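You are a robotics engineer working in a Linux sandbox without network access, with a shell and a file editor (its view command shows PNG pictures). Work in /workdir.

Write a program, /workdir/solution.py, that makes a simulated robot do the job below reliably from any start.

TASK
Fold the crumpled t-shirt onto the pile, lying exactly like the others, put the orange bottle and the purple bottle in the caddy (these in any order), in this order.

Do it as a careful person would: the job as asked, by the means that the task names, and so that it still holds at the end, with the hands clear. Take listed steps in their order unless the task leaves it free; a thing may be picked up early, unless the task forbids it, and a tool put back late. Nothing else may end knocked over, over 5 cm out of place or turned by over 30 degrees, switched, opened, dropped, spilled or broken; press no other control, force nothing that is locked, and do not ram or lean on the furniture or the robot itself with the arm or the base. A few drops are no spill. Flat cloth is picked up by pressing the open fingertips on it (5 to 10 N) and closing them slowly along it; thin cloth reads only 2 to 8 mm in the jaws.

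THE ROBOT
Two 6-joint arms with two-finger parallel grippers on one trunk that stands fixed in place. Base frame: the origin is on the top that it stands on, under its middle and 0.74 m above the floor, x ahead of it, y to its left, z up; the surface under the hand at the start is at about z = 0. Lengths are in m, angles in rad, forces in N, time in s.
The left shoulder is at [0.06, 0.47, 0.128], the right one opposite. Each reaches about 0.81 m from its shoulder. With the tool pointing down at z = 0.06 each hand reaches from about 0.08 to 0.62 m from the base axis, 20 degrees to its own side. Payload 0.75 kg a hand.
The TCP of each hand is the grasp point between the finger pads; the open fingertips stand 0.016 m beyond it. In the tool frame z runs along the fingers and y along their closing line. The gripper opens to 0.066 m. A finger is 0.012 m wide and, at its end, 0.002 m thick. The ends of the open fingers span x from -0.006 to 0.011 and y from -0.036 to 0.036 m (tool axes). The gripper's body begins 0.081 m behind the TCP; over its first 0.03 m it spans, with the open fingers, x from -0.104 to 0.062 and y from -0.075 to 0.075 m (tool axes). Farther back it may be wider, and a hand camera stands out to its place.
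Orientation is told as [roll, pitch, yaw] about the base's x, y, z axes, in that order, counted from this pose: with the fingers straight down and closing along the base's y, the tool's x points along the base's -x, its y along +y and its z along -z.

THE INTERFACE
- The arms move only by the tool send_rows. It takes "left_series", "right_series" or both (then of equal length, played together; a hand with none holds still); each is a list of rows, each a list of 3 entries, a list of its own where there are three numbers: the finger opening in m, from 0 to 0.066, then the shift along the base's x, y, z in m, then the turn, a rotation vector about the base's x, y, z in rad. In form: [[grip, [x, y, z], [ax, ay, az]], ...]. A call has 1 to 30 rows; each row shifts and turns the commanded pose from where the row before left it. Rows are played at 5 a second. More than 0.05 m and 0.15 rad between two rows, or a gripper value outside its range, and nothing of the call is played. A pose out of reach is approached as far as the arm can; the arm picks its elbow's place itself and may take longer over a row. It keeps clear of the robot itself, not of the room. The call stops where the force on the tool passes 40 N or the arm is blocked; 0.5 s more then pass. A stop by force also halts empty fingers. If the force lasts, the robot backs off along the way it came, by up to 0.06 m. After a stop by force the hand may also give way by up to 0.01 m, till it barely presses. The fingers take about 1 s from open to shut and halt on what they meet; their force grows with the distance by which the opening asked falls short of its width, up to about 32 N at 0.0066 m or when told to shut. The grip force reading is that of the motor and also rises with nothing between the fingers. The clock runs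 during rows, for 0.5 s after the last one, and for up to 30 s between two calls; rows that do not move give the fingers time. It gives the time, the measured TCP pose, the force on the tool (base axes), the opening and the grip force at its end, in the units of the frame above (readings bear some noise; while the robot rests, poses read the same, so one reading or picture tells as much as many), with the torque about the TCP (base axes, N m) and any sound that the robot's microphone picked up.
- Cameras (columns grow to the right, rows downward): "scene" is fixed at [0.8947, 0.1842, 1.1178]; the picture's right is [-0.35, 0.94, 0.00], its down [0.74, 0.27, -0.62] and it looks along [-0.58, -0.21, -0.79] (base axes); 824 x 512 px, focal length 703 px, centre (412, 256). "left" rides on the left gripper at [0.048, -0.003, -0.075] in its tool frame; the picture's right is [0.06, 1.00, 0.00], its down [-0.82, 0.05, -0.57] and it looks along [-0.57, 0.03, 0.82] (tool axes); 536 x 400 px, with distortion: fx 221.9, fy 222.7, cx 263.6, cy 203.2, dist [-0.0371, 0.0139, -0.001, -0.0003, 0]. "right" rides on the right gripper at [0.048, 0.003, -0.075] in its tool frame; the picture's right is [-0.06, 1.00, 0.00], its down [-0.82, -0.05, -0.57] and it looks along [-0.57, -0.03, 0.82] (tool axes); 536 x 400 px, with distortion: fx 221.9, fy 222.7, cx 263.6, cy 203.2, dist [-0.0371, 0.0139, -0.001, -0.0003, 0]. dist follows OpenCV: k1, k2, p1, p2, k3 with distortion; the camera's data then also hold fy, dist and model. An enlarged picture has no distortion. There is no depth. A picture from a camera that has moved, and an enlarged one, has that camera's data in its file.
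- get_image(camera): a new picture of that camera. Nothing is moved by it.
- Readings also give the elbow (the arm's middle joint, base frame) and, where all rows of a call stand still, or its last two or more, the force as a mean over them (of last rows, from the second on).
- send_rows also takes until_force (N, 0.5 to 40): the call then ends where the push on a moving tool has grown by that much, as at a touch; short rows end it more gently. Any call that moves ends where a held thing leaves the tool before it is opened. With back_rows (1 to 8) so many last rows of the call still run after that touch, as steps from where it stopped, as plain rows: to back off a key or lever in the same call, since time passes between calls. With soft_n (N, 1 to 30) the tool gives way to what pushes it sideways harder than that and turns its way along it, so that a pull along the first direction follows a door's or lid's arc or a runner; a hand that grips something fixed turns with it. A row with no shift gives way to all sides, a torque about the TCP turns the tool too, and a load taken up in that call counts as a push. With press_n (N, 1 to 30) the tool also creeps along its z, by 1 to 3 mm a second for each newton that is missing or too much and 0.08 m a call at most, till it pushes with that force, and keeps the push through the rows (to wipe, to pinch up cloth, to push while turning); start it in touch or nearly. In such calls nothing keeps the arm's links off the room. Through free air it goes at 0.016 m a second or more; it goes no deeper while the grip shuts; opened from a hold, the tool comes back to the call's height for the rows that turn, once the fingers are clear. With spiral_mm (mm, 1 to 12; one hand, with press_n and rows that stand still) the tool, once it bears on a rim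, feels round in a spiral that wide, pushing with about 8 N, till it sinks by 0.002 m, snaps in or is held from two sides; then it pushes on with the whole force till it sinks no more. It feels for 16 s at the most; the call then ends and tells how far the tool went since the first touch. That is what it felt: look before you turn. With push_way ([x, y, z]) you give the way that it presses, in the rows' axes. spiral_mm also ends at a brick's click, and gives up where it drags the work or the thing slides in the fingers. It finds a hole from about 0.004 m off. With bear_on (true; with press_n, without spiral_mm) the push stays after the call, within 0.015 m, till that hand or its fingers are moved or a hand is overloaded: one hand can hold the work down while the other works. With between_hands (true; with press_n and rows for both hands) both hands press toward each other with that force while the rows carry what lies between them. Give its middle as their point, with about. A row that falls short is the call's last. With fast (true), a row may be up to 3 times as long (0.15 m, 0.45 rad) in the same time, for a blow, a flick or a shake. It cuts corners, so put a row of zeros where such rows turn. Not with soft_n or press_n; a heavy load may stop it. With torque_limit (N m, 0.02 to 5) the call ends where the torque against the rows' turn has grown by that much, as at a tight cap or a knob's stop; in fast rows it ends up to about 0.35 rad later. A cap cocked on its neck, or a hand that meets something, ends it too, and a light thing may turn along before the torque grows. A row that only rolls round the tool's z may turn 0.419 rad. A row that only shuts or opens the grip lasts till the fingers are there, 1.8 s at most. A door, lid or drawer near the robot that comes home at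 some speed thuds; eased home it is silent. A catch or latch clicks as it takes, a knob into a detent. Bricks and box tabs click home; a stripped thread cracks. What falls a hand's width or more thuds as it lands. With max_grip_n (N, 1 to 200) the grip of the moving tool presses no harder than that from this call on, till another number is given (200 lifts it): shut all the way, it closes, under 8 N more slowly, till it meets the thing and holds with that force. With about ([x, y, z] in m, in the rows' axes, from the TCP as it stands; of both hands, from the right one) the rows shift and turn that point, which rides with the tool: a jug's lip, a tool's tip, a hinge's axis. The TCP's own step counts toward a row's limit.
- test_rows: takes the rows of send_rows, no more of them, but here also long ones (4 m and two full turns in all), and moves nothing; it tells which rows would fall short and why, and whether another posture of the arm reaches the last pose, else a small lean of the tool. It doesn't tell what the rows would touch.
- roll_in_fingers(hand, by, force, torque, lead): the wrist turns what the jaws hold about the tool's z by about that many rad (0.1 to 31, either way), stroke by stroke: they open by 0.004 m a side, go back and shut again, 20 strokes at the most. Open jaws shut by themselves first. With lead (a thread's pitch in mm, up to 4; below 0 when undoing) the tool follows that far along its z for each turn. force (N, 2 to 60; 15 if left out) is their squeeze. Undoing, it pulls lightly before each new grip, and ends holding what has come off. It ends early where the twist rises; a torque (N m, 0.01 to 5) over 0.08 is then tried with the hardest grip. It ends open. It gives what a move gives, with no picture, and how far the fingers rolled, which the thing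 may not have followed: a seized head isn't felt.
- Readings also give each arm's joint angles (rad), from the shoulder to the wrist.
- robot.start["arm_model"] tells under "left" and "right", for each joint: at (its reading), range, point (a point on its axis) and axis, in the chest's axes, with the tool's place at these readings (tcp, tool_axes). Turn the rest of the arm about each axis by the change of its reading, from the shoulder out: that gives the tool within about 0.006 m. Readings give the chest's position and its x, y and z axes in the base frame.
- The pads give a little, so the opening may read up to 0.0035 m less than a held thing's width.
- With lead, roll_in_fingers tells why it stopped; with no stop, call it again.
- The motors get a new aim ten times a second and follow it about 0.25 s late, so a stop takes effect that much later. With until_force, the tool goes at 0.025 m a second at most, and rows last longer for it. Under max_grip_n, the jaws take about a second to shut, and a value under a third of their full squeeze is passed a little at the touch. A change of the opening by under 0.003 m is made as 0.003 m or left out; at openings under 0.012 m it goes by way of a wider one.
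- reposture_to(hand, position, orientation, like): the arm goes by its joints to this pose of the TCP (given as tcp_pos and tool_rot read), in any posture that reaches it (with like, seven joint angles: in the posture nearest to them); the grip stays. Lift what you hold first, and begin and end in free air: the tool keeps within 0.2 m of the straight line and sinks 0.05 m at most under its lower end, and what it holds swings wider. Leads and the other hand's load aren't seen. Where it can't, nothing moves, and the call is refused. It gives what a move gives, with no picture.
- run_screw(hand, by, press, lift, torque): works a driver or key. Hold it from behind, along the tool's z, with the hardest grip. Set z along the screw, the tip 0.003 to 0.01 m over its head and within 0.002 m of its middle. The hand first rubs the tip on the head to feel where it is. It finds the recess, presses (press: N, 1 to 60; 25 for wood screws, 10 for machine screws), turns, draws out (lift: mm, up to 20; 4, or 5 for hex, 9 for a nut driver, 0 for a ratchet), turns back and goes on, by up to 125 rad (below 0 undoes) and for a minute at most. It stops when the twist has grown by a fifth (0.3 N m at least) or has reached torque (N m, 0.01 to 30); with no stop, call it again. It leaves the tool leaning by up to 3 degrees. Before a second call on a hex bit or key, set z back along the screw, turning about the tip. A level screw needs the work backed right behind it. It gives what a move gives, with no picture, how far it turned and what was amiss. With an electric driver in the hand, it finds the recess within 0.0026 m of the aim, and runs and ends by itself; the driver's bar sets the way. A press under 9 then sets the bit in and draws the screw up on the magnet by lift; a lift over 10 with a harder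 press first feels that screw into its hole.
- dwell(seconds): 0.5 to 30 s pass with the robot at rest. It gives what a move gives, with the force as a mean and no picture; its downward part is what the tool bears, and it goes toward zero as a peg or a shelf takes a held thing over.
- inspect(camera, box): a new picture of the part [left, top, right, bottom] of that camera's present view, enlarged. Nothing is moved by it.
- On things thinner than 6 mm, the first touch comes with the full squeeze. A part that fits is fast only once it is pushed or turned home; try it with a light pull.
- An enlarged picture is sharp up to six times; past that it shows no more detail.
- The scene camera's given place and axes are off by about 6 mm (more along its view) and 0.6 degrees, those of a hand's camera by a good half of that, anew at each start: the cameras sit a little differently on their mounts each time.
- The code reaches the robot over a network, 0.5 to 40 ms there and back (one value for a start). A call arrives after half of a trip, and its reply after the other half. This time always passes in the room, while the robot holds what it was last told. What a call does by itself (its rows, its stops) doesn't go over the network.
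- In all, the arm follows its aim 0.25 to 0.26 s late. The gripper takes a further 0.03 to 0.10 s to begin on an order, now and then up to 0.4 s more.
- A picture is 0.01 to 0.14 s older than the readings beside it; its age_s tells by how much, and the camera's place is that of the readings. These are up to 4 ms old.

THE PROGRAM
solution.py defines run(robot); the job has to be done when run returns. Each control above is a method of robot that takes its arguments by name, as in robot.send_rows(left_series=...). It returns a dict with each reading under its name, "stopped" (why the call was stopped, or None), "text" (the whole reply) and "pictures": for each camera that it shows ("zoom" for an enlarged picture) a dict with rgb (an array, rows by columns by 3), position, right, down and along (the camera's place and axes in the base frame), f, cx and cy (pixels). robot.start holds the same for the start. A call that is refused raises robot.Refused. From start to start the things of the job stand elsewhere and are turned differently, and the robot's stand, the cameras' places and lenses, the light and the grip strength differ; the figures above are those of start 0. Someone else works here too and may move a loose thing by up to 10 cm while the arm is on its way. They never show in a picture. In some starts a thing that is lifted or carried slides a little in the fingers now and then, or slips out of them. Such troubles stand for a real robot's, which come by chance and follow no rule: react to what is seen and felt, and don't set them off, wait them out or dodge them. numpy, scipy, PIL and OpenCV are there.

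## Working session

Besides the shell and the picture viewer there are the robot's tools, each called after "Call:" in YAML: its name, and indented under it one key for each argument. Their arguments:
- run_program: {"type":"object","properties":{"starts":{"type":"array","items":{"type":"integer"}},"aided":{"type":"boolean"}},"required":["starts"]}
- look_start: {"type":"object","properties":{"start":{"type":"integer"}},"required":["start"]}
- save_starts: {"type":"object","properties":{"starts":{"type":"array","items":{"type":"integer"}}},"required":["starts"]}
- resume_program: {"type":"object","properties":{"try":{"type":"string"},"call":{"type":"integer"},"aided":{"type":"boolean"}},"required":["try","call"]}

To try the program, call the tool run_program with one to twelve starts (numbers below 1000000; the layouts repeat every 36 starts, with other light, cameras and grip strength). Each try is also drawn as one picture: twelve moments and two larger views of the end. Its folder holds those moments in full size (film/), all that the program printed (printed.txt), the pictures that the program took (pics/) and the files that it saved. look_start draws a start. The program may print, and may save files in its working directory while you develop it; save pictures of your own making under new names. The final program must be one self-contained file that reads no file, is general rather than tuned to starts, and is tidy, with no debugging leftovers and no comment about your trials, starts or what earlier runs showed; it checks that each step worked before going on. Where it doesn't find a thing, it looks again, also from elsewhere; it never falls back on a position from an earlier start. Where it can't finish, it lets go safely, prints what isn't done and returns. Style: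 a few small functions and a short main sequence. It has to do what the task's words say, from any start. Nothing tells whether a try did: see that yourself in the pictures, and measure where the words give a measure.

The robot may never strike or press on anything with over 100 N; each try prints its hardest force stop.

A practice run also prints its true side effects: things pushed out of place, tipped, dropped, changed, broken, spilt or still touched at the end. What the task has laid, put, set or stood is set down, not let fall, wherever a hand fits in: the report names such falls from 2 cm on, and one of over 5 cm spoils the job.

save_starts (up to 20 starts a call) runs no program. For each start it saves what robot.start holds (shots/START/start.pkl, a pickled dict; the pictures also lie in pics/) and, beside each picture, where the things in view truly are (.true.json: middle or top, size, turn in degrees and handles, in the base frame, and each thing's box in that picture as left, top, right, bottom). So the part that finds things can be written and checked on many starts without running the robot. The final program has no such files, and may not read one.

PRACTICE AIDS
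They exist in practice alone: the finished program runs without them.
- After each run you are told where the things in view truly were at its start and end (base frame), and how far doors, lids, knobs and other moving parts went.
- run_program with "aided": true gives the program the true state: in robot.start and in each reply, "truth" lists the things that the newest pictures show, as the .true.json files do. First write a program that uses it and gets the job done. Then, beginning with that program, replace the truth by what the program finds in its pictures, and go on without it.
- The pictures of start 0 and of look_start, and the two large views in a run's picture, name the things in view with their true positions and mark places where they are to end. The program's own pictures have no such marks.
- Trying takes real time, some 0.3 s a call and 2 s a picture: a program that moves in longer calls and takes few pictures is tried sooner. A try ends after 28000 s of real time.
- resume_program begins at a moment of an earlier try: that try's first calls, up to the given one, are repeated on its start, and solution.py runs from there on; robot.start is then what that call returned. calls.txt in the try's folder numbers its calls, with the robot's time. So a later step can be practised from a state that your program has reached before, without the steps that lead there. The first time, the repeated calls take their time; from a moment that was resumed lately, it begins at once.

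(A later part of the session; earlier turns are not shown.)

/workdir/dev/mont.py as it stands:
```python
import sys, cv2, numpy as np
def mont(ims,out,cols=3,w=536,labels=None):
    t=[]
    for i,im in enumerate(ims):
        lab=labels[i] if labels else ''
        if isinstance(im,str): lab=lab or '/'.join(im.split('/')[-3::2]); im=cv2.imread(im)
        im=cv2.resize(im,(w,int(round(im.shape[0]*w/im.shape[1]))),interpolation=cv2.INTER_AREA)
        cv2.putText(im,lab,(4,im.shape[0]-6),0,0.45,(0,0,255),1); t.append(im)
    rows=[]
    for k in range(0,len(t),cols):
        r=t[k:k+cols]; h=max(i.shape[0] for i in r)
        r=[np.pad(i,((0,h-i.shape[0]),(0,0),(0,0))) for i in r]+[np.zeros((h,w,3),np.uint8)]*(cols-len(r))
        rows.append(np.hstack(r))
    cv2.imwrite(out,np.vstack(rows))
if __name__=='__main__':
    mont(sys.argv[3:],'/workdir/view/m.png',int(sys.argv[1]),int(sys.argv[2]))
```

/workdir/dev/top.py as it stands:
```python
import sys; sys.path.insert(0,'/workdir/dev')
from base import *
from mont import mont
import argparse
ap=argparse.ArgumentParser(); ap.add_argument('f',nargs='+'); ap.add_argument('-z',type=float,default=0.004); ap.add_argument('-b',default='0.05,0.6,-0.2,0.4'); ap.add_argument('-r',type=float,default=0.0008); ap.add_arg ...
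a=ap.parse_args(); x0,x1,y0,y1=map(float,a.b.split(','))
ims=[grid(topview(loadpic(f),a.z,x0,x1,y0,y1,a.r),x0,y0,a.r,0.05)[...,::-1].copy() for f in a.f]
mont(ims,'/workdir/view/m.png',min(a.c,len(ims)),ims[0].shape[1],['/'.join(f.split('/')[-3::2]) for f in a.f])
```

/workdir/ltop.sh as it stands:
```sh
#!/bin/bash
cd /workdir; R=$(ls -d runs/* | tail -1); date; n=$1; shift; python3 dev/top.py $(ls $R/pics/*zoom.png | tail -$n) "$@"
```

Call:
resume_program:
  try: "012_start1"
  call: 28
  aided: true

```text
start 1: the program ran to its end; ended at 51 s after 8 calls; force stops 0; side effects: none; picture: runs/014_start1/film.png
truly, at the start (base frame, m): painting t-shirt middle [0.272, 0.044, 0.032], its own corners (two of the hem, then the upper outer ends) [[0.349, 0.064, 0.001], [0.279, 0.042, 0.001], [0.205, 0.133, 0.001], [0.341, -0.021, 0.001]], the middle of its top edge [0.185, 0.051, 0.005], 20% lying open; orange bottle middle [0.444, -0.199, 0.044], turned 108.0 degrees; paint caddy top [0.286, -0.271, 0.004], turned -86.0 degrees; purple bottle middle [0.389, -0.338, 0.044], turned -79.0 degrees; folded t-shirt middle [0.35, 0.497, 0.039], turned 80.0 degrees; folded t-shirt middle [0.342, 0.503, 0.018], turned 79.0 degrees; shirt board middle [0.345, 0.495, 0.004], turned 79.0 degrees; caddy middle [0.286, -0.271, 0.02], turned -86.0 degrees
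truly, at the end (base frame, m): painting t-shirt middle [0.327, 0.091, 0.006], its own corners (two of the hem, then the upper outer ends) [[0.13, -0.05, 0.002], [0.12, 0.227, 0.002], [0.431, 0.3, 0.001], [0.357, -0.076, 0.025]], the middle of its top edge [0.414, 0.152, 0.01], 76% lying open; orange bottle middle [0.444, -0.199, 0.044], turned 108.0 degrees; paint caddy top [0.286, -0.271, 0.004], turned -86.0 degrees; purple bottle middle [0.389, -0.338, 0.044], turned -79.0 degrees; caddy middle [0.286, -0.271, 0.02], turned -86.0 degrees; folded t-shirt middle [0.35, 0.497, 0.039], turned 80.0 degrees; folded t-shirt middle [0.342, 0.503, 0.018], turned 79.0 degrees; shirt board middle [0.345, 0.495, 0.004], turned 79.0 degrees
[29] hover t=36.0 w=5 | l [276 192  23] e[0 0 4] F[0 0 1] g0.0209 | r [268 -20  20] e[-1 -2  1] F[1 2 2] g0.0212 
[30] press t=36.9 w=12 | l [276 192   6] e[0 1 4] F[-1  0  4] g0.0209 | r [269 -17   5] e[-1 -2  3] F[0 0 5] g0.0212 
[31] shut t=42.4 w=61 | l [276 192   5] e[0 1 3] F[ 0 -1  8] g0.0025 | r [269 -18   4] e[-1 -2  2] F[-2 -4  7] g0.0018 
[32]  t=46.0 w=88 | l [509 199   7] e[-5  2 -4] F[-6  3  0] g0.0022 | r [509 -20  16] e[-5  1 -3] F[2 2 2] g0.0 
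   truth  c [0.328, 0.091, 0.006] own [[0.13, -0.05, 0.002], [0.12, 0.227, 0.002], [0.428, 0.298, 0.001], [0.357, -0.076, 0.025]] neck [0.417, 0.151, 0.013] top 0.042 open 0.76 corners [[0.375, -0.092, 0.035], [0.427, 0.32, 0.006], [0.119, 0.234, 0.01], [0.126, -0.059, 0.006]] {}
[34] drop t=47.8 w=105 | l [531 200  65] e[-3  3 -5] F[-6  3 -1] g0.0299 | r [523 -23  53] e[-11  -2 -26] F[-4 -3  0] g0.0299 {'right hand out of reach, approached as far as the arm can': 'row 3 (row 3: the arm is stretched; short by 0.019 m and 0.0 rad)'}
[35] park t=50.6 w=111 | l [251 450 202] e[1 0 2] F[1 0 2] g0.0299 | r [ 246 -350  184] e[ -5   0 -16] F[2 2 2] g0.0299 
   truth  c [0.327, 0.091, 0.006] own [[0.13, -0.05, 0.002], [0.12, 0.227, 0.002], [0.431, 0.3, 0.001], [0.357, -0.076, 0.025]] neck [0.414, 0.152, 0.01] top 0.042 open 0.76 corners [[0.375, -0.093, 0.035], [0.428, 0.32, 0.009], [0.119, 0.234, 0.01], [0.126, -0.059, 0.006]] {}
```

```bash
cd /workdir; ./ltop.sh 2
```

```text
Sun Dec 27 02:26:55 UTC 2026
```

View /workdir/view/m.png

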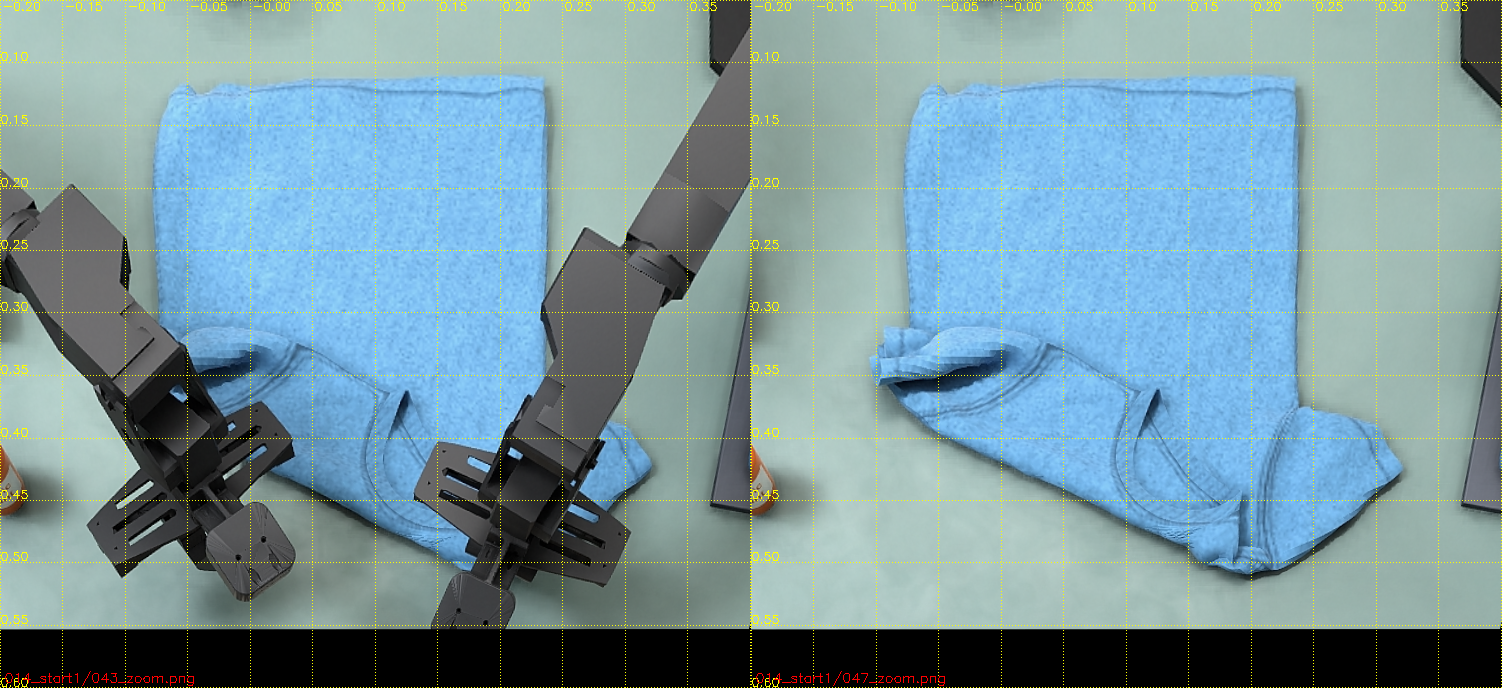

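```bash
cd /workdir; ls; ls dev runs; cat mk.sh last.sh ltop.sh; cat dev/base.py
```

```text
__pycache__
dev
last.sh
ltop.sh
mk.sh
pics
runs
shots
solution.py
start0
tools_starts.py
view
dev:
ba.py
base.py
cal.py
caltest.py
camerr.py
e1.py
e2.py
e3.py
e4.py
e5.py
e6.py
e7.py
e8.py
e9.py
hi.py
mont.py
top.py

runs:
003_start1
004_start1
005_start1
006_start1
007_start1
008_start1
008_start9
009_start1
010_start1
011_start1
012_start1
013_start1
014_start1
#!/bin/bash
cd /workdir; cat "$@" > solution.py; python3 -m py_compile solution.py && date
#!/bin/bash
# last.sh cols width pattern n
cd /workdir; R=$(ls -d runs/* | tail -1); date; python3 dev/mont.py $1 $2 $(ls $R/pics/*.png | grep -E "$3" | tail -$4)
#!/bin/bash
cd /workdir; R=$(ls -d runs/* | tail -1); date; n=$1; shift; python3 dev/top.py $(ls $R/pics/*zoom.png | tail -$n) "$@"
import numpy as np, cv2, time, pickle, os, json
from scipy.spatial.transform import Rotation as Rot
np.set_printoptions(precision=4, suppress=True, linewidth=150)
OPEN=0.066
DOWN=np.diag([-1.,1.,-1.])
SH={'left':np.array([0.06,0.47,0.128]),'right':np.array([0.06,-0.47,0.128])}
def rpy2R(r): return Rot.from_euler('xyz',r).as_matrix()@DOWN
def R2rpy(R): return Rot.from_matrix(R@DOWN).as_euler('xyz')
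def rv(v): return Rot.from_rotvec(v).as_matrix()
def V(*a): return np.array(a,float)
def unit(v): v=np.asarray(v,float); return v/np.linalg.norm(v)
def tool(yaw=0., lean=0., toward=0.):
    """yaw about z, then lean the finger direction by `lean` toward azimuth `toward` (deg)"""
    yaw,lean,toward=np.radians([yaw,lean,toward])
    return rv(lean*V(np.sin(toward),-np.cos(toward),0))@rv([0,0,yaw])@DOWN
def azim(h,p): return np.degrees(np.arctan2(p[1]-SH[h][1],p[0]-SH[h][0]))
def margin(h,p,R):
    """(reach slack m, wrist pitch rad)"""
    w=np.asarray(p)-0.2*R[:,2]-SH[h]; d=np.linalg.norm(w); r=np.hypot(*w[:2])
    a,b=0.3058,0.3
    c=np.clip((b*b+d*d-a*a)/(2*b*d),-1,1)
    el=np.arctan2(w[2],r)-np.arccos(c)
    f=V(*(w[:2]/r*np.cos(el)),np.sin(el))
    return a+b-d, np.arccos(np.clip(f@R[:,2],-1,1))
def project(cam,P):
    P=np.asarray(P,float)-cam['position']
    z=P@cam['along']; z=np.where(z<1e-3,1e-3,z)
    x=P@cam['right']/z; y=P@cam['down']/z
    if 'dist' in cam:
        k1,k2,p1,p2,k3=cam['dist']; r2=x*x+y*y; g=1+k1*r2+k2*r2*r2
        x,y=x*g+2*p1*x*y+p2*(r2+2*x*x), y*g+p1*(r2+2*y*y)+2*p2*x*y
    return np.stack([cam['f']*x+cam['cx'],cam.get('fy',cam['f'])*y+cam['cy']],-1)
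def rays(cam,uv):
    uv=np.asarray(uv,float); sh=uv.shape[:-1]
    K=np.array([[cam['f'],0,cam['cx']],[0,cam.get('fy',cam['f']),cam['cy']],[0,0,1]])
    xy=cv2.undistortPoints(uv.reshape(-1,1,2),K,np.asarray(cam.get('dist',np.zeros(5)),float)).reshape(*sh,2)
    return xy[...,:1]*cam['right']+xy[...,1:]*cam['down']+cam['along']
def on_plane(cam,uv,z=0.):
    d=rays(cam,uv); return cam['position']+d*((z-cam['position'][2])/d[...,2:])
def topview(cam,z=0.,x0=-0.1,x1=0.7,y0=-0.6,y1=0.75,res=0.0015):
    X,Y=np.meshgrid(np.arange(x0,x1,res),np.arange(y0,y1,res),indexing='ij')
    uv=project(cam,np.stack([X,Y,np.full_like(X,z)],-1)).astype(np.float32)
    return cv2.remap(cam['rgb'],uv[...,0],uv[...,1],cv2.INTER_LINEAR)
def grid(im,x0,y0,res,step=0.1):
    im=im.copy(); H,W=im.shape[:2]
    for x in np.arange(np.ceil(x0/step-1e-6)*step,x0+H*res,step):
        r=int(round((x-x0)/res)); im[min(r,H-1),::3]=(255,255,0); cv2.putText(im,f'{x:.2f}',(0,r-2),0,0.4,(255,255,0),1)
    for y in np.arange(np.ceil(y0/step-1e-6)*step,y0+W*res,step):
        c=int(round((y-y0)/res)); im[::3,min(c,W-1)]=(255,255,0); cv2.putText(im,f'{y:.2f}',(c+2,10),0,0.4,(255,255,0),1)
    return im
def loadpic(path):
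    cam={k:(np.array(v) if isinstance(v,list) else v) for k,v in json.load(open(path.replace('.png','.json'))).items()}
    cam['rgb']=cv2.imread(path)[...,::-1].copy(); return cam
def save(path,rgb): cv2.imwrite(path,np.ascontiguousarray(rgb[...,::-1]) if rgb.ndim==3 else rgb)

class Bot:
    def __init__(s,robot,state=None):
        s.r=robot; s.last=robot.start; s.n=0; s.t0=time.time(); s.mem={}
        if state:
            d=pickle.load(open(state,'rb')); s.cmd=d['cmd']; s.n=d['n']; s.last=d['last']; s.mem=d.get('mem',{})
        else:
            s.cmd={h:[np.array(s.last[h+'_tcp_pos']),rpy2R(s.last[h+'_tool_rot']),OPEN] for h in SH}
    def dump(s):
        os.makedirs('st',exist_ok=True)
        pickle.dump(dict(cmd=s.cmd,n=s.n,last={k:v for k,v in s.last.items() if k!='pictures'},mem=s.mem),open(f'st/{s.n}.pkl','wb'))
    def call(s,name,**kw):
        r=getattr(s.r,name)(**kw); s.n+=1
        if 'left_tcp_pos' in r: s.last=r
        if 'truth' in r: s.truth=r['truth']
        s.dump(); return r
    def pos(s,h): return np.array(s.last[h+'_tcp_pos'])
    def rot(s,h): return rpy2R(s.last[h+'_tool_rot'])
    def pic(s,c): return s.call('get_image',camera=c)['pictures'][c]
    def zoom(s,c,box): return s.call('inspect',camera=c,box=[int(v) for v in box])['pictures']['zoom']
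    def shirt(s):
        for t in s.truth:
            if t['name']=='painting t-shirt': return t
    def log(s,tag=''):
        r=s.last; o=f"[{s.n}] {tag} t={r['time_s']} w={time.time()-s.t0:.0f}"
        for h in SH:
            o+=f" | {h[0]} {s.pos(h)} e{np.round((s.pos(h)-s.cmd[h][0])*1000).astype(int)} F{r[h+'_ft_force']} g{r[h+'_gripper_width']}/{r[h+'_grip_force']}"
        ex={k:v for k,v in r.items() if not(k.startswith(('left_','right_','chest')) or 'joints allow' in k or k in('text','pictures','truth','time_s')) and v is not None}
        print(o,ex or '',flush=True)
    def play(s,paths,tag='',**kw):
        """paths: hand -> list of (p,R,g), one a row"""
        n=max(len(v) for v in paths.values())
        for a in range(0,n,30):
            args={}
            for h,path in paths.items():
                path=list(path)+[path[-1]]*(n-len(path)); rows=[]
                for p,R,g in path[a:a+30]:
                    c=s.cmd[h]
                    rows.append([float(g),(np.asarray(p)-c[0]).tolist(),Rot.from_matrix(R@c[1].T).as_rotvec().tolist()])
                    s.cmd[h]=[np.array(p,float),R,g]
                args[h+'_series']=rows
            r=s.call('send_rows',**args,**kw); s.log(tag)
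            if r['stopped']:
                for h in paths: s.cmd[h]=[s.pos(h),s.rot(h),s.cmd[h][2]]
                s.dump(); break
        return r
    def path(s,*ways,step=0.04,turn=0.14):
        """ways: dicts hand->(p,R,g) (None keeps), optional n/step"""
        hands=[h for h in SH if any(h in w for w in ways)]
        cur={h:list(s.cmd[h]) for h in hands}; out={h:[] for h in hands}
        for w in ways:
            tg={h:[c if t is None else t for c,t in zip(cur[h],(tuple(w.get(h,()))+(None,)*3)[:3])] for h in hands}
            n=w.get('n',1); d={}
            for h in hands:
                d[h]=(np.asarray(tg[h][0])-cur[h][0],Rot.from_matrix(tg[h][1]@cur[h][1].T).as_rotvec())
                n=max(n,int(np.ceil(max(np.linalg.norm(d[h][0])/w.get('step',step),np.linalg.norm(d[h][1])/w.get('turn',turn))-1e-9)))
            for h in hands:
                for k in range(1,n+1):
                    out[h].append((cur[h][0]+d[h][0]*k/n,rv(d[h][1]*k/n)@cur[h][1],cur[h][2]+(tg[h][2]-cur[h][2])*k/n))
                cur[h]=list(out[h][-1])
        return out
    def go(s,*ways,step=0.04,turn=0.14,tag='',**kw):
        return s.play(s.path(*ways,step=step,turn=turn),tag=tag,**kw)
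    def tr(s,tag=''):
        t=s.shirt(); print('   truth',tag,'c',t['centre'],'own',t['own_corners'],'neck',t['neck'],'top',t['top_z'],'open',t['lies_open'],'corners',t['corners'],{k:v for k,v in t.items() if k not in('name','centre','own_corners','neck','top_z','lies_open','corners')},flush=True)
    def see(s,tag=''):
        p=s.pic('scene'); s.tr(tag); return p
def st(run,n): return f'/workdir/runs/{run}/st/{n}.pkl'

def joint_axes(h,p,R):
    wrist=np.asarray(p)-0.2*R[:,2]; w=wrist-SH[h]; d=np.linalg.norm(w); r=np.hypot(*w[:2])
    el=np.arctan2(w[2],r)-np.arccos(np.clip((0.09+d*d-0.3058**2)/(0.6*d),-1,1))
    f=V(*(w[:2]/r*np.cos(el)),np.sin(el)); n=V(-w[1],w[0],0)/r
    return [(SH[h],V(0,0,1)),(SH[h],n),(wrist-0.3*f,n),(wrist,f),(wrist,unit(np.cross(f,R[:,2]))),(wrist,R[:,2])]
def deflect(h,p,R,dq):
    D=np.eye(3); t=np.zeros(3)
    for (c,a),q in zip(joint_axes(h,p,R),dq):
        J=rv(a*q); t=t+D@(c-J@c); D=D@J
    return D@p+t, D@R
def Cm(c): return np.stack([c['right'],c['down'],c['along']],1)
def true_cam(h,cam,p,R,x):
    p1,R1=deflect(h,p,R,x[:6]); A=R1@rv(x[6:9])@R.T@Cm(cam)
    return dict(cam,position=p1+R1@(R.T@(cam['position']-p)+x[9:12]),right=A[:,0],down=A[:,1],along=A[:,2])
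```

```bash
cd /workdir; cat dev/hi.py dev/cal.py dev/e4.py dev/e8.py dev/e9.py dev/top.py dev/mont.py; nproc; free -g
```

```text
def hand(heading=0.,lean=0.): return tool(heading,lean,heading)
CAL1={'left':np.r_[np.radians([-1.5,0.1,-0.2,3.9,-1.7,-3.4,-0.3,-0.1,0]),0.0028,-0.0018,-0.0018],'right':np.r_[np.radians([-0.4,0,-0.1,0.7,1.5,-0.7,0.3,-0.2,0]),-0.0017,0.0008,0.003]}
class Rob(Bot):
    """poses are true fingertip poses"""
    def __init__(s,robot,state=None,cal=None):
        super().__init__(robot,state); s.cal=cal or s.mem.get('cal') or {h:np.zeros(12) for h in SH}; s.mem['cal']=s.cal
    def true(s,h,p,R):
        p,R=deflect(h,p,R,s.cal[h][:6]); return p+0.016*R[:,2],R
    def aim(s,h): return [*s.true(h,*s.cmd[h][:2]),s.cmd[h][2]]
    def tip(s,h): return s.true(h,s.pos(h),s.rot(h))[0]
    def mv(s,*ways,step=0.04,turn=0.14,tag='',**kw):
        keep=s.cmd; s.cmd={h:s.aim(h) for h in SH}
        P=s.path(*ways,step=step,turn=turn); s.cmd=keep
        P={h:[(*deflect(h,p-0.016*R[:,2],R,-s.cal[h][:6]),g) for p,R,g in v] for h,v in P.items()}
        return s.play(P,tag=tag,**kw)
    def log(s,tag=''):
        r=s.last; o=f"[{s.n}] {tag} t={r['time_s']} w={time.time()-s.t0:.0f}"
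        for h in SH:
            o+=f" | {h[0]} {np.round(s.tip(h)*1000).astype(int)} e{np.round((s.pos(h)-s.cmd[h][0])*1000).astype(int)} F{np.round(r[h+'_ft_force']).astype(int)} g{r[h+'_gripper_width']}"
        ex={k:v for k,v in r.items() if not(k.startswith(('left_','right_','chest')) or 'joints allow' in k or k in('text','pictures','truth','time_s')) and v is not None}
        print(o,ex or '',flush=True)
    def view(s,h):
        c=true_cam(h,s.pic(h),s.pos(h),s.rot(h),s.cal[h]); pickle.dump(c,open(f'st/view{s.n}_{h}.pkl','wb')); return c
    def rel(s,d,hs=SH): return {h:(s.aim(h)[0]+d,) for h in hs}
    def pinch(s,T,w=0.03,depth=0.004,hover=0.04,via=None):
        """T: hand->(xyz,R)"""
        dep=depth if isinstance(depth,dict) else {h:depth for h in T}
        ways=[{h:(V(*p[:2],via),R,w) for h,(p,R) in T.items()}] if via else []
        s.mv(*ways,{h:(p+V(0,0,hover),R,w) for h,(p,R) in T.items()},{h:(p+V(0,0,0.015),) for h,(p,R) in T.items()},tag='hover')
        e={h:(s.tip(h)-s.aim(h)[0])*V(1,1,0) for h in T}
        s.mv({**{h:(p-e[h]-V(0,0,dep[h]),) for h,(p,R) in T.items()},'n':2},tag='press')
        s.mv({h:(None,None,0.) for h in T},tag='shut')
    def drop(s,hs=SH,w=0.03,up=V(0,0,0.06)):
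        s.mv({h:(None,None,w) for h in hs},s.rel(up,hs),tag='drop')
    def park(s):
        s.mv({'left':(V(0.25,0.45,0.2),hand()),'right':(V(0.25,-0.35,0.2),hand())},step=0.047,tag='park')
    def shot(s,tag='',box=(230,200,600,500)):
        s.zoom('scene',box); s.tr(tag)
from scipy.optimize import least_squares
def finger_mask(vs):
    dark=np.max([v['cam']['rgb'].max(2) for v in vs],0)<100
    return (cv2.dilate(dark.astype(np.uint8),np.ones((11,11)))==0).astype(np.uint8)
def calibrate(vs,sig=None,verbose=False):
    sift=cv2.SIFT_create(contrastThreshold=0.015,enable_precise_upscale=True); F=[]
    mask={h:finger_mask([v for v in vs if v['h']==h]) for h in SH}
    for v in vs:
        k,d=sift.detectAndCompute(cv2.cvtColor(v['cam']['rgb'],cv2.COLOR_RGB2GRAY),mask[v['h']])
        r=rays(v['cam'],np.array([x.pt for x in k]))@Cm(v['cam']); F.append((r/np.linalg.norm(r,axis=1,keepdims=True),d))
    M=[(i,j,*F[i][0][a.queryIdx],*F[j][0][a.trainIdx]) for i in range(len(vs)) for j in range(i) if np.linalg.norm(vs[i]['p']-vs[j]['p'])>0.03
       for a,b in cv2.BFMatcher().knnMatch(F[i][1],F[j][1],2) if a.distance<0.75*b.distance]
    M=np.array(M); I,J=M[:,0].astype(int),M[:,1].astype(int); A,B=M[:,2:5],M[:,5:]
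    if sig is None: sig=np.array([.02]*3+[.05]*3+[.006]*3+[.003]*3)
    sig=np.tile(sig,2); split=lambda x:dict(zip(SH,x.reshape(2,-1)))
    def epi(x):
        x=split(x)
        cs=[true_cam(v['h'],v['cam'],v['p'],v['R'],x[v['h']]) for v in vs]; P=np.array([c['position'] for c in cs]); R=np.array([Cm(c) for c in cs])
        a=np.einsum('nij,nj->ni',R[I],A); b=np.einsum('nij,nj->ni',R[J],B); t=P[J]-P[I]
        na=np.cross(t,a); nb=np.cross(t,b)
        return 222*np.sum(na*b,1)/np.sqrt(np.sum(na*na,1)+np.sum(nb*nb,1))
    x=np.zeros(24)
    for fs in(12,8,5,3,2,1.5,1,1,1,1):
        w=1/(1+(epi(x)/fs)**2)
        x=least_squares(lambda x:np.r_[w*epi(x)/fs,1.5*x/sig],x,x_scale=sig,max_nfev=3).x
    if verbose:
        e=epi(x); cross=np.array([vs[i]['h']!=vs[j]['h'] for i,j in zip(I,J)])
        print(len(I),'med',np.median(abs(e)).round(2),'<1',np.mean(abs(e)<1).round(2),'cross inl',np.sum(cross&(abs(e)<1)),'of',cross.sum())
        for h,y in split(x).items(): print('   ',h,np.degrees(y[:9]).round(1),(y[9:]*1000).round(1),'tcp err',[((deflect(h,v['p'],v['R'],y[:6])[0]-v['p'])*1000).round().astype(int).tolist() for v in vs if v['h']==h][:4])
    return split(x)
def run(robot):
    b=Bot(robot); out=[]
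    L=[((0.3,0.47,0.3),0,0,0),((0.3,0.3,0.3),0,0,0),((0.35,0.35,0.2),-30,0,0),((0.3,0.45,0.15),0,0,0),((0.25,0.3,0.15),30,0,0),((0.2,0.25,0.2),-45,10,-60),
       ((0.35,0.2,0.25),0,20,-45),((0.45,0.25,0.15),0,10,0),((0.45,0.4,0.2),0,0,0),((0.4,0.4,0.3),40,10,0),((0.3,0.3,0.35),-60,20,-60),((0.25,0.35,0.25),-20,-15,0),((0.3,0.47,0.3),0,0,0),((0.35,0.5,0.12),0,25,0)]
    for p,yaw,lean,to in L:
        m={'left':(V(*p),tool(yaw,lean,to)),'right':(V(p[0],-p[1],p[2]+0.02),tool(-yaw,lean,-to))}
        b.go(m,{'n':2},step=0.05)
        for h in SH:
            c=b.pic(h); out.append(dict(h=h,cam=c,p=b.pos(h),R=b.rot(h),q=b.last[h+'_joint angles']))
    pickle.dump((out,robot.start['arm_model'],robot.start['truth']),open('views.pkl','wb'))
    if abs(robot.start['truth'][0]['centre'][0]-0.272)<0.002:
        b.go({'left':(V(0.36,0.36,0.1),tool(90),0.0)},{'left':(V(0.36,0.36,0.0205),)},{'n':2})
        b.go({'left':(V(0.36,0.40,0.0205),)},step=0.005,until_force=10)
        b.go({'left':(V(0.36,0.36,0.1),)})
def run(robot):
    b=Rob(robot,st('006_start1',22),CAL1)
    yc=0.08; w=0.21
    def both(x,z,lean=0,ww=w): return {'left':(V(x,yc+ww,z),tool(-80,lean,-40)),'right':(V(x,yc-ww,z),tool(-60,lean,60))}
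    b.mv(both(0.09,0.30,15),tag='back',step=0.03); b.see()
    b.mv({**both(0.09,0.27,10),'n':3},both(0.17,0.18,5),both(0.30,0.07,0),both(0.375,0.012,0),step=0.025,tag='lay')
    b.drop(); b.park(); b.shot()
def run(robot):
    b=Rob(robot,st('012_start1',28),CAL1)
    b.pinch({'left':(V(0.276,0.192,0.004),hand(-25,0)),'right':(V(0.269,-0.018,0.004),hand(25,0))},w=0.022,depth=0.002,via=0.12)
    ways=[]
    for a in (30,60,90,120,150,175):
        x=0.385-0.11*np.cos(np.radians(a))+0.02*a/180; z=0.10*np.sin(np.radians(a))+0.002
        ways.append({'left':(V(x,0.197,z),hand(-25,0)),'right':(V(x,-0.021,z+0.008),hand(35,a/175*15))})
    b.mv(*ways,{'n':1},step=0.03); b.shot()
    b.drop(up=V(0.02,0,0.06)); b.park(); b.shot()
import sys; sys.path.insert(0,'/workdir/dev')
from base import *
from mont import mont
import argparse
ap=argparse.ArgumentParser(); ap.add_argument('f',nargs='+'); ap.add_argument('-z',type=float,default=0.004); ap.add_argument('-b',default='0.05,0.6,-0.2,0.4'); ap.add_argument('-r',type=float,default=0.0008); ap.add_argument('-c',type=int,default=2)
a=ap.parse_args(); x0,x1,y0,y1=map(float,a.b.split(','))
ims=[grid(topview(loadpic(f),a.z,x0,x1,y0,y1,a.r),x0,y0,a.r,0.05)[...,::-1].copy() for f in a.f]
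mont(ims,'/workdir/view/m.png',min(a.c,len(ims)),ims[0].shape[1],['/'.join(f.split('/')[-3::2]) for f in a.f])
import sys, cv2, numpy as np
def mont(ims,out,cols=3,w=536,labels=None):
    t=[]
    for i,im in enumerate(ims):
        lab=labels[i] if labels else ''
        if isinstance(im,str): lab=lab or '/'.join(im.split('/')[-3::2]); im=cv2.imread(im)
        im=cv2.resize(im,(w,int(round(im.shape[0]*w/im.shape[1]))),interpolation=cv2.INTER_AREA)
        cv2.putText(im,lab,(4,im.shape[0]-6),0,0.45,(0,0,255),1); t.append(im)
    rows=[]
    for k in range(0,len(t),cols):
        r=t[k:k+cols]; h=max(i.shape[0] for i in r)
        r=[np.pad(i,((0,h-i.shape[0]),(0,0),(0,0))) for i in r]+[np.zeros((h,w,3),np.uint8)]*(cols-len(r))
        rows.append(np.hstack(r))
    cv2.imwrite(out,np.vstack(rows))
if __name__=='__main__':
    mont(sys.argv[3:],'/workdir/view/m.png',int(sys.argv[1]),int(sys.argv[2]))
2
               total        used        free      shared  buff/cache   available
Mem:               3           0           3           0           0           3
Swap:              0           0           0
```

View /workdir/start0/pics/000_scene.png

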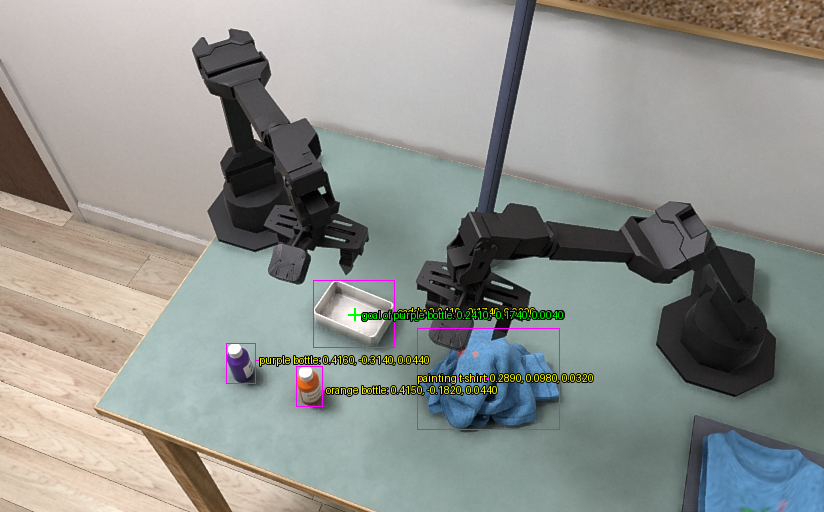

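```bash
cd /workdir; ls runs/012_start1 runs/012_start1/pics runs/014_start1/pics; cat shots/1/*scene*.true.json 2>/dev/null | head -c 4000; ls shots/1 shots/1/*; python3 dev/top.py $(ls runs/012_start1/pics/*zoom.png | tail -1) $(ls runs/014_start1/pics/*zoom.png | tail -1)
```

```text
runs/012_start1:
calls.txt
film
film.png
pics
printed.txt
solution.py
st

runs/012_start1/pics:
030_scene.json
030_scene.png
035_zoom.json
035_zoom.png

runs/014_start1/pics:
037_zoom.json
037_zoom.png
043_zoom.json
043_zoom.png
047_zoom.json
047_zoom.png
shots/1/start.pkl

shots/1:
pics
start.pkl

shots/1/pics:
000_left.json
000_left.png
000_left.true.json
000_right.json
000_right.png
000_right.true.json
000_scene.json
000_scene.png
000_scene.true.json
```

View /workdir/view/m.png

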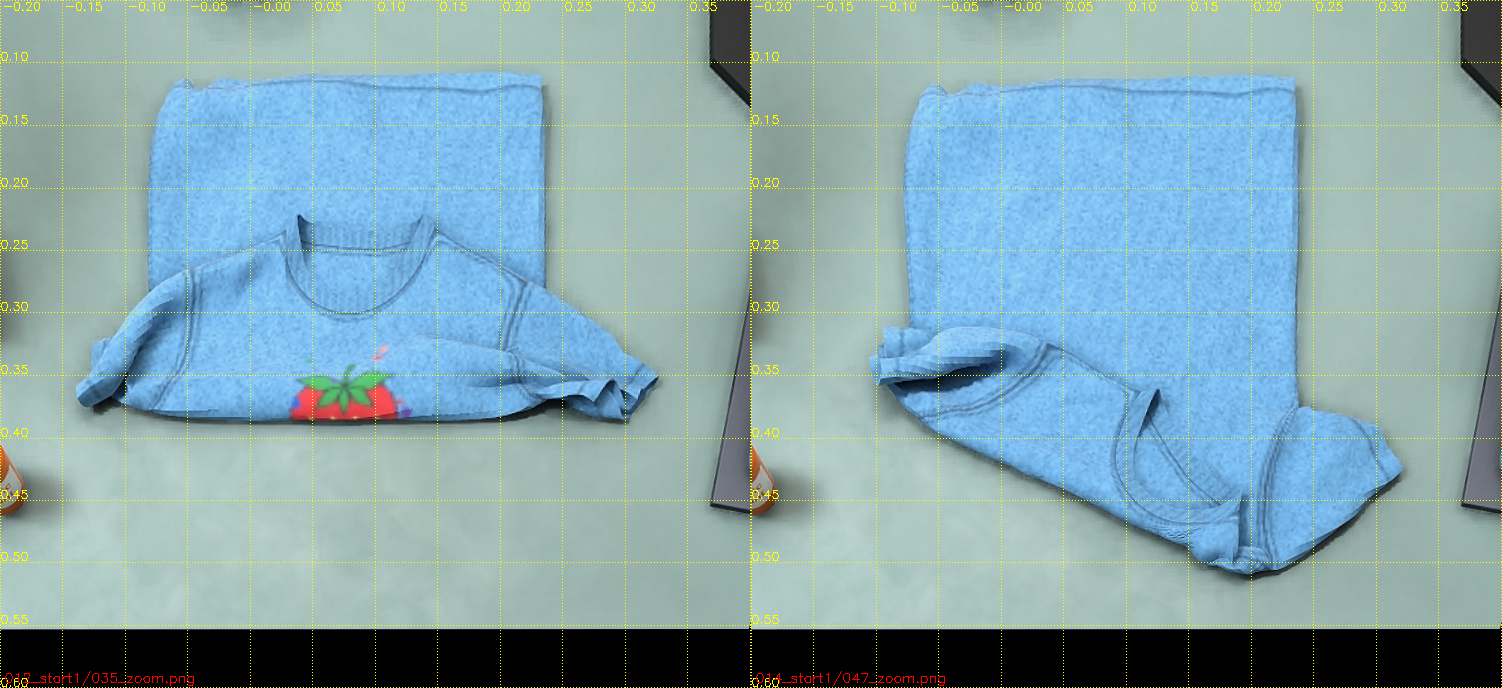

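```bash
cd /workdir; cat shots/1/pics/000_scene.true.json | python3 -c "
import json,sys
d=json.load(sys.stdin)
for t in (d if isinstance(d,list) else d.get('things',d)): print(t)
"; cat runs/012_start1/printed.txt; cat runs/014_start1/printed.txt
```

```text
{'name': 'painting t-shirt', 'centre': [0.272, 0.044, 0.032], 'corners': [[0.381, 0.014, 0.004], [0.202, 0.152, 0.009], [0.165, 0.069, 0.002], [0.361, -0.04, 0.003]], 'top_z': 0.111, 'own_corners': [[0.349, 0.064, 0.001], [0.279, 0.042, 0.001], [0.205, 0.133, 0.001], [0.341, -0.021, 0.001]], 'lies_open': 0.2, 'neck': [0.185, 0.051, 0.005], 'box': [352, 270, 467, 388]}
{'name': 'orange bottle', 'centre': [0.444, -0.199, 0.044], 'size': [0.038, 0.038, 0.088], 'yaw': 108.0, 'tilt': 0, 'foot_top_z': [0.0, 0.088], 'box': [224, 394, 258, 438]}
{'name': 'paint caddy', 'top': [0.286, -0.271, 0.004], 'size': [0.124, 0.079], 'yaw': -86.0}
{'name': 'purple bottle', 'centre': [0.389, -0.338, 0.044], 'size': [0.038, 0.038, 0.088], 'yaw': -79.0, 'tilt': 0, 'foot_top_z': [0.0, 0.088], 'box': [137, 360, 175, 404]}
{'name': 'folded t-shirt', 'centre': [0.35, 0.497, 0.039], 'size': [0.189, 0.229, 0.021], 'yaw': 80.0, 'tilt': 0, 'foot_top_z': [0.029, 0.05], 'box': [632, 299, 762, 434]}
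{'name': 'folded t-shirt', 'centre': [0.342, 0.503, 0.018], 'size': [0.189, 0.229, 0.021], 'yaw': 79.0, 'tilt': 0, 'foot_top_z': [0.006, 0.03], 'box': [628, 309, 750, 438]}
{'name': 'shirt board', 'centre': [0.345, 0.495, 0.004], 'size': [0.21, 0.26, 0.008], 'yaw': 79.0, 'tilt': 0, 'foot_top_z': [0.0, 0.008], 'box': [616, 293, 766, 458]}
{'name': 'caddy', 'centre': [0.286, -0.271, 0.02], 'size': [0.13, 0.085, 0.04], 'yaw': -86.0, 'tilt': 0, 'foot_top_z': [0.0, 0.04], 'box': [169, 302, 259, 360]}
[23] back t=24.5 w=27 | l [ 92 291 299] e[ 2  1 -1] F[ 0  1 -4] g0.004 | r [  91 -127  297] e[ 0  4 -3] F[0 6 2] g0.0032 
   truth  c [0.087, 0.074, 0.217] own [[0.097, -0.062, 0.032], [0.098, 0.227, 0.043], [0.081, 0.295, 0.284], [0.087, -0.117, 0.299]] neck [0.059, 0.085, 0.184] top 0.317 open 0.15 corners [[0.103, -0.133, 0.294], [0.09, 0.311, 0.284], [0.078, 0.308, 0.276], [0.077, -0.123, 0.271]] {}
[25] lay t=28.9 w=56 | l [367 290  11] e[-7 -1  0] F[-4  0  1] g0.004 | r [ 366 -131   10] e[-9  0 -2] F[-4 -2  1] g0.0032 
[26] drop t=30.4 w=69 | l [370 292  62] e[ -5   2 -10] F[ 0 -1 -2] g0.0299 | r [ 370 -134   56] e[ -5  -4 -17] F[-1  0 -2] g0.0302 
[27] park t=33.0 w=77 | l [249 449 198] e[-1 -1 -2] F[ 1  0 -1] g0.0299 | r [ 251 -348  200] e[1 2 0] F[2 2 2] g0.0302 
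   truth  c [0.289, 0.081, 0.007] own [[0.128, -0.048, 0.002], [0.118, 0.225, 0.002], [0.353, 0.309, 0.009], [0.367, -0.114, 0.018]] neck [0.238, 0.089, 0.007] top 0.04 open 0.63 corners [[0.38, -0.133, 0.025], [0.384, 0.303, 0.002], [0.117, 0.232, 0.01], [0.123, -0.058, 0.004]] {}
[29] hover t=36.0 w=5 | l [276 192  23] e[0 0 4] F[0 0 1] g0.0209 | r [268 -20  20] e[-1 -2  1] F[1 2 2] g0.0212 
[30] press t=36.9 w=12 | l [276 192   6] e[0 1 4] F[-1  0  4] g0.0209 | r [269 -17   5] e[-1 -2  3] F[0 0 5] g0.0212 
[31] shut t=42.4 w=61 | l [276 192   5] e[0 1 3] F[ 0 -1  8] g0.0025 | r [269 -18   4] e[-1 -2  2] F[-2 -4  7] g0.0018 
[32]  t=46.0 w=88 | l [509 199   7] e[-5  2 -4] F[-6  3  0] g0.0022 | r [509 -20  16] e[-5  1 -3] F[2 2 2] g0.0 
   truth  c [0.328, 0.091, 0.006] own [[0.13, -0.05, 0.002], [0.12, 0.227, 0.002], [0.428, 0.298, 0.001], [0.357, -0.076, 0.025]] neck [0.417, 0.151, 0.013] top 0.042 open 0.76 corners [[0.375, -0.092, 0.035], [0.427, 0.32, 0.006], [0.119, 0.234, 0.01], [0.126, -0.059, 0.006]] {}
[34] drop t=47.8 w=105 | l [531 200  65] e[-3  3 -5] F[-6  3 -1] g0.0299 | r [523 -23  53] e[-11  -2 -26] F[-4 -3  0] g0.0299 {'right hand out of reach, approached as far as the arm can': 'row 3 (row 3: the arm is stretched; short by 0.019 m and 0.0 rad)'}
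[35] park t=50.6 w=111 | l [251 450 202] e[1 0 2] F[1 0 2] g0.0299 | r [ 246 -350  184] e[ -5   0 -16] F[2 2 2] g0.0299 
   truth  c [0.327, 0.091, 0.006] own [[0.13, -0.05, 0.002], [0.12, 0.227, 0.002], [0.431, 0.3, 0.001], [0.357, -0.076, 0.025]] neck [0.414, 0.152, 0.01] top 0.042 open 0.76 corners [[0.375, -0.093, 0.035], [0.428, 0.32, 0.009], [0.119, 0.234, 0.01], [0.126, -0.059, 0.006]] {}
```

```bash
cd /workdir; ls runs/008_start1/pics | grep png | head -40 | tr '\n' ' '; python3 dev/mont.py 3 500 $(ls runs/008_start1/pics/*.png | grep -v 000_ | sed -n '1,4p;21,22p')
```

```text
000_left.png 000_right.png 000_scene.png 002_left.png 003_right.png 005_left.png 006_right.png 009_left.png 010_right.png 012_left.png 013_right.png 015_left.png 016_right.png 019_left.png 020_right.png 022_left.png 023_right.png 025_left.png 026_right.png 029_left.png 030_right.png 032_left.png 033_right.png 036_left.png 037_right.png 039_left.png 040_right.png 042_left.png 043_right.png 046_left.png 047_right.png 
```

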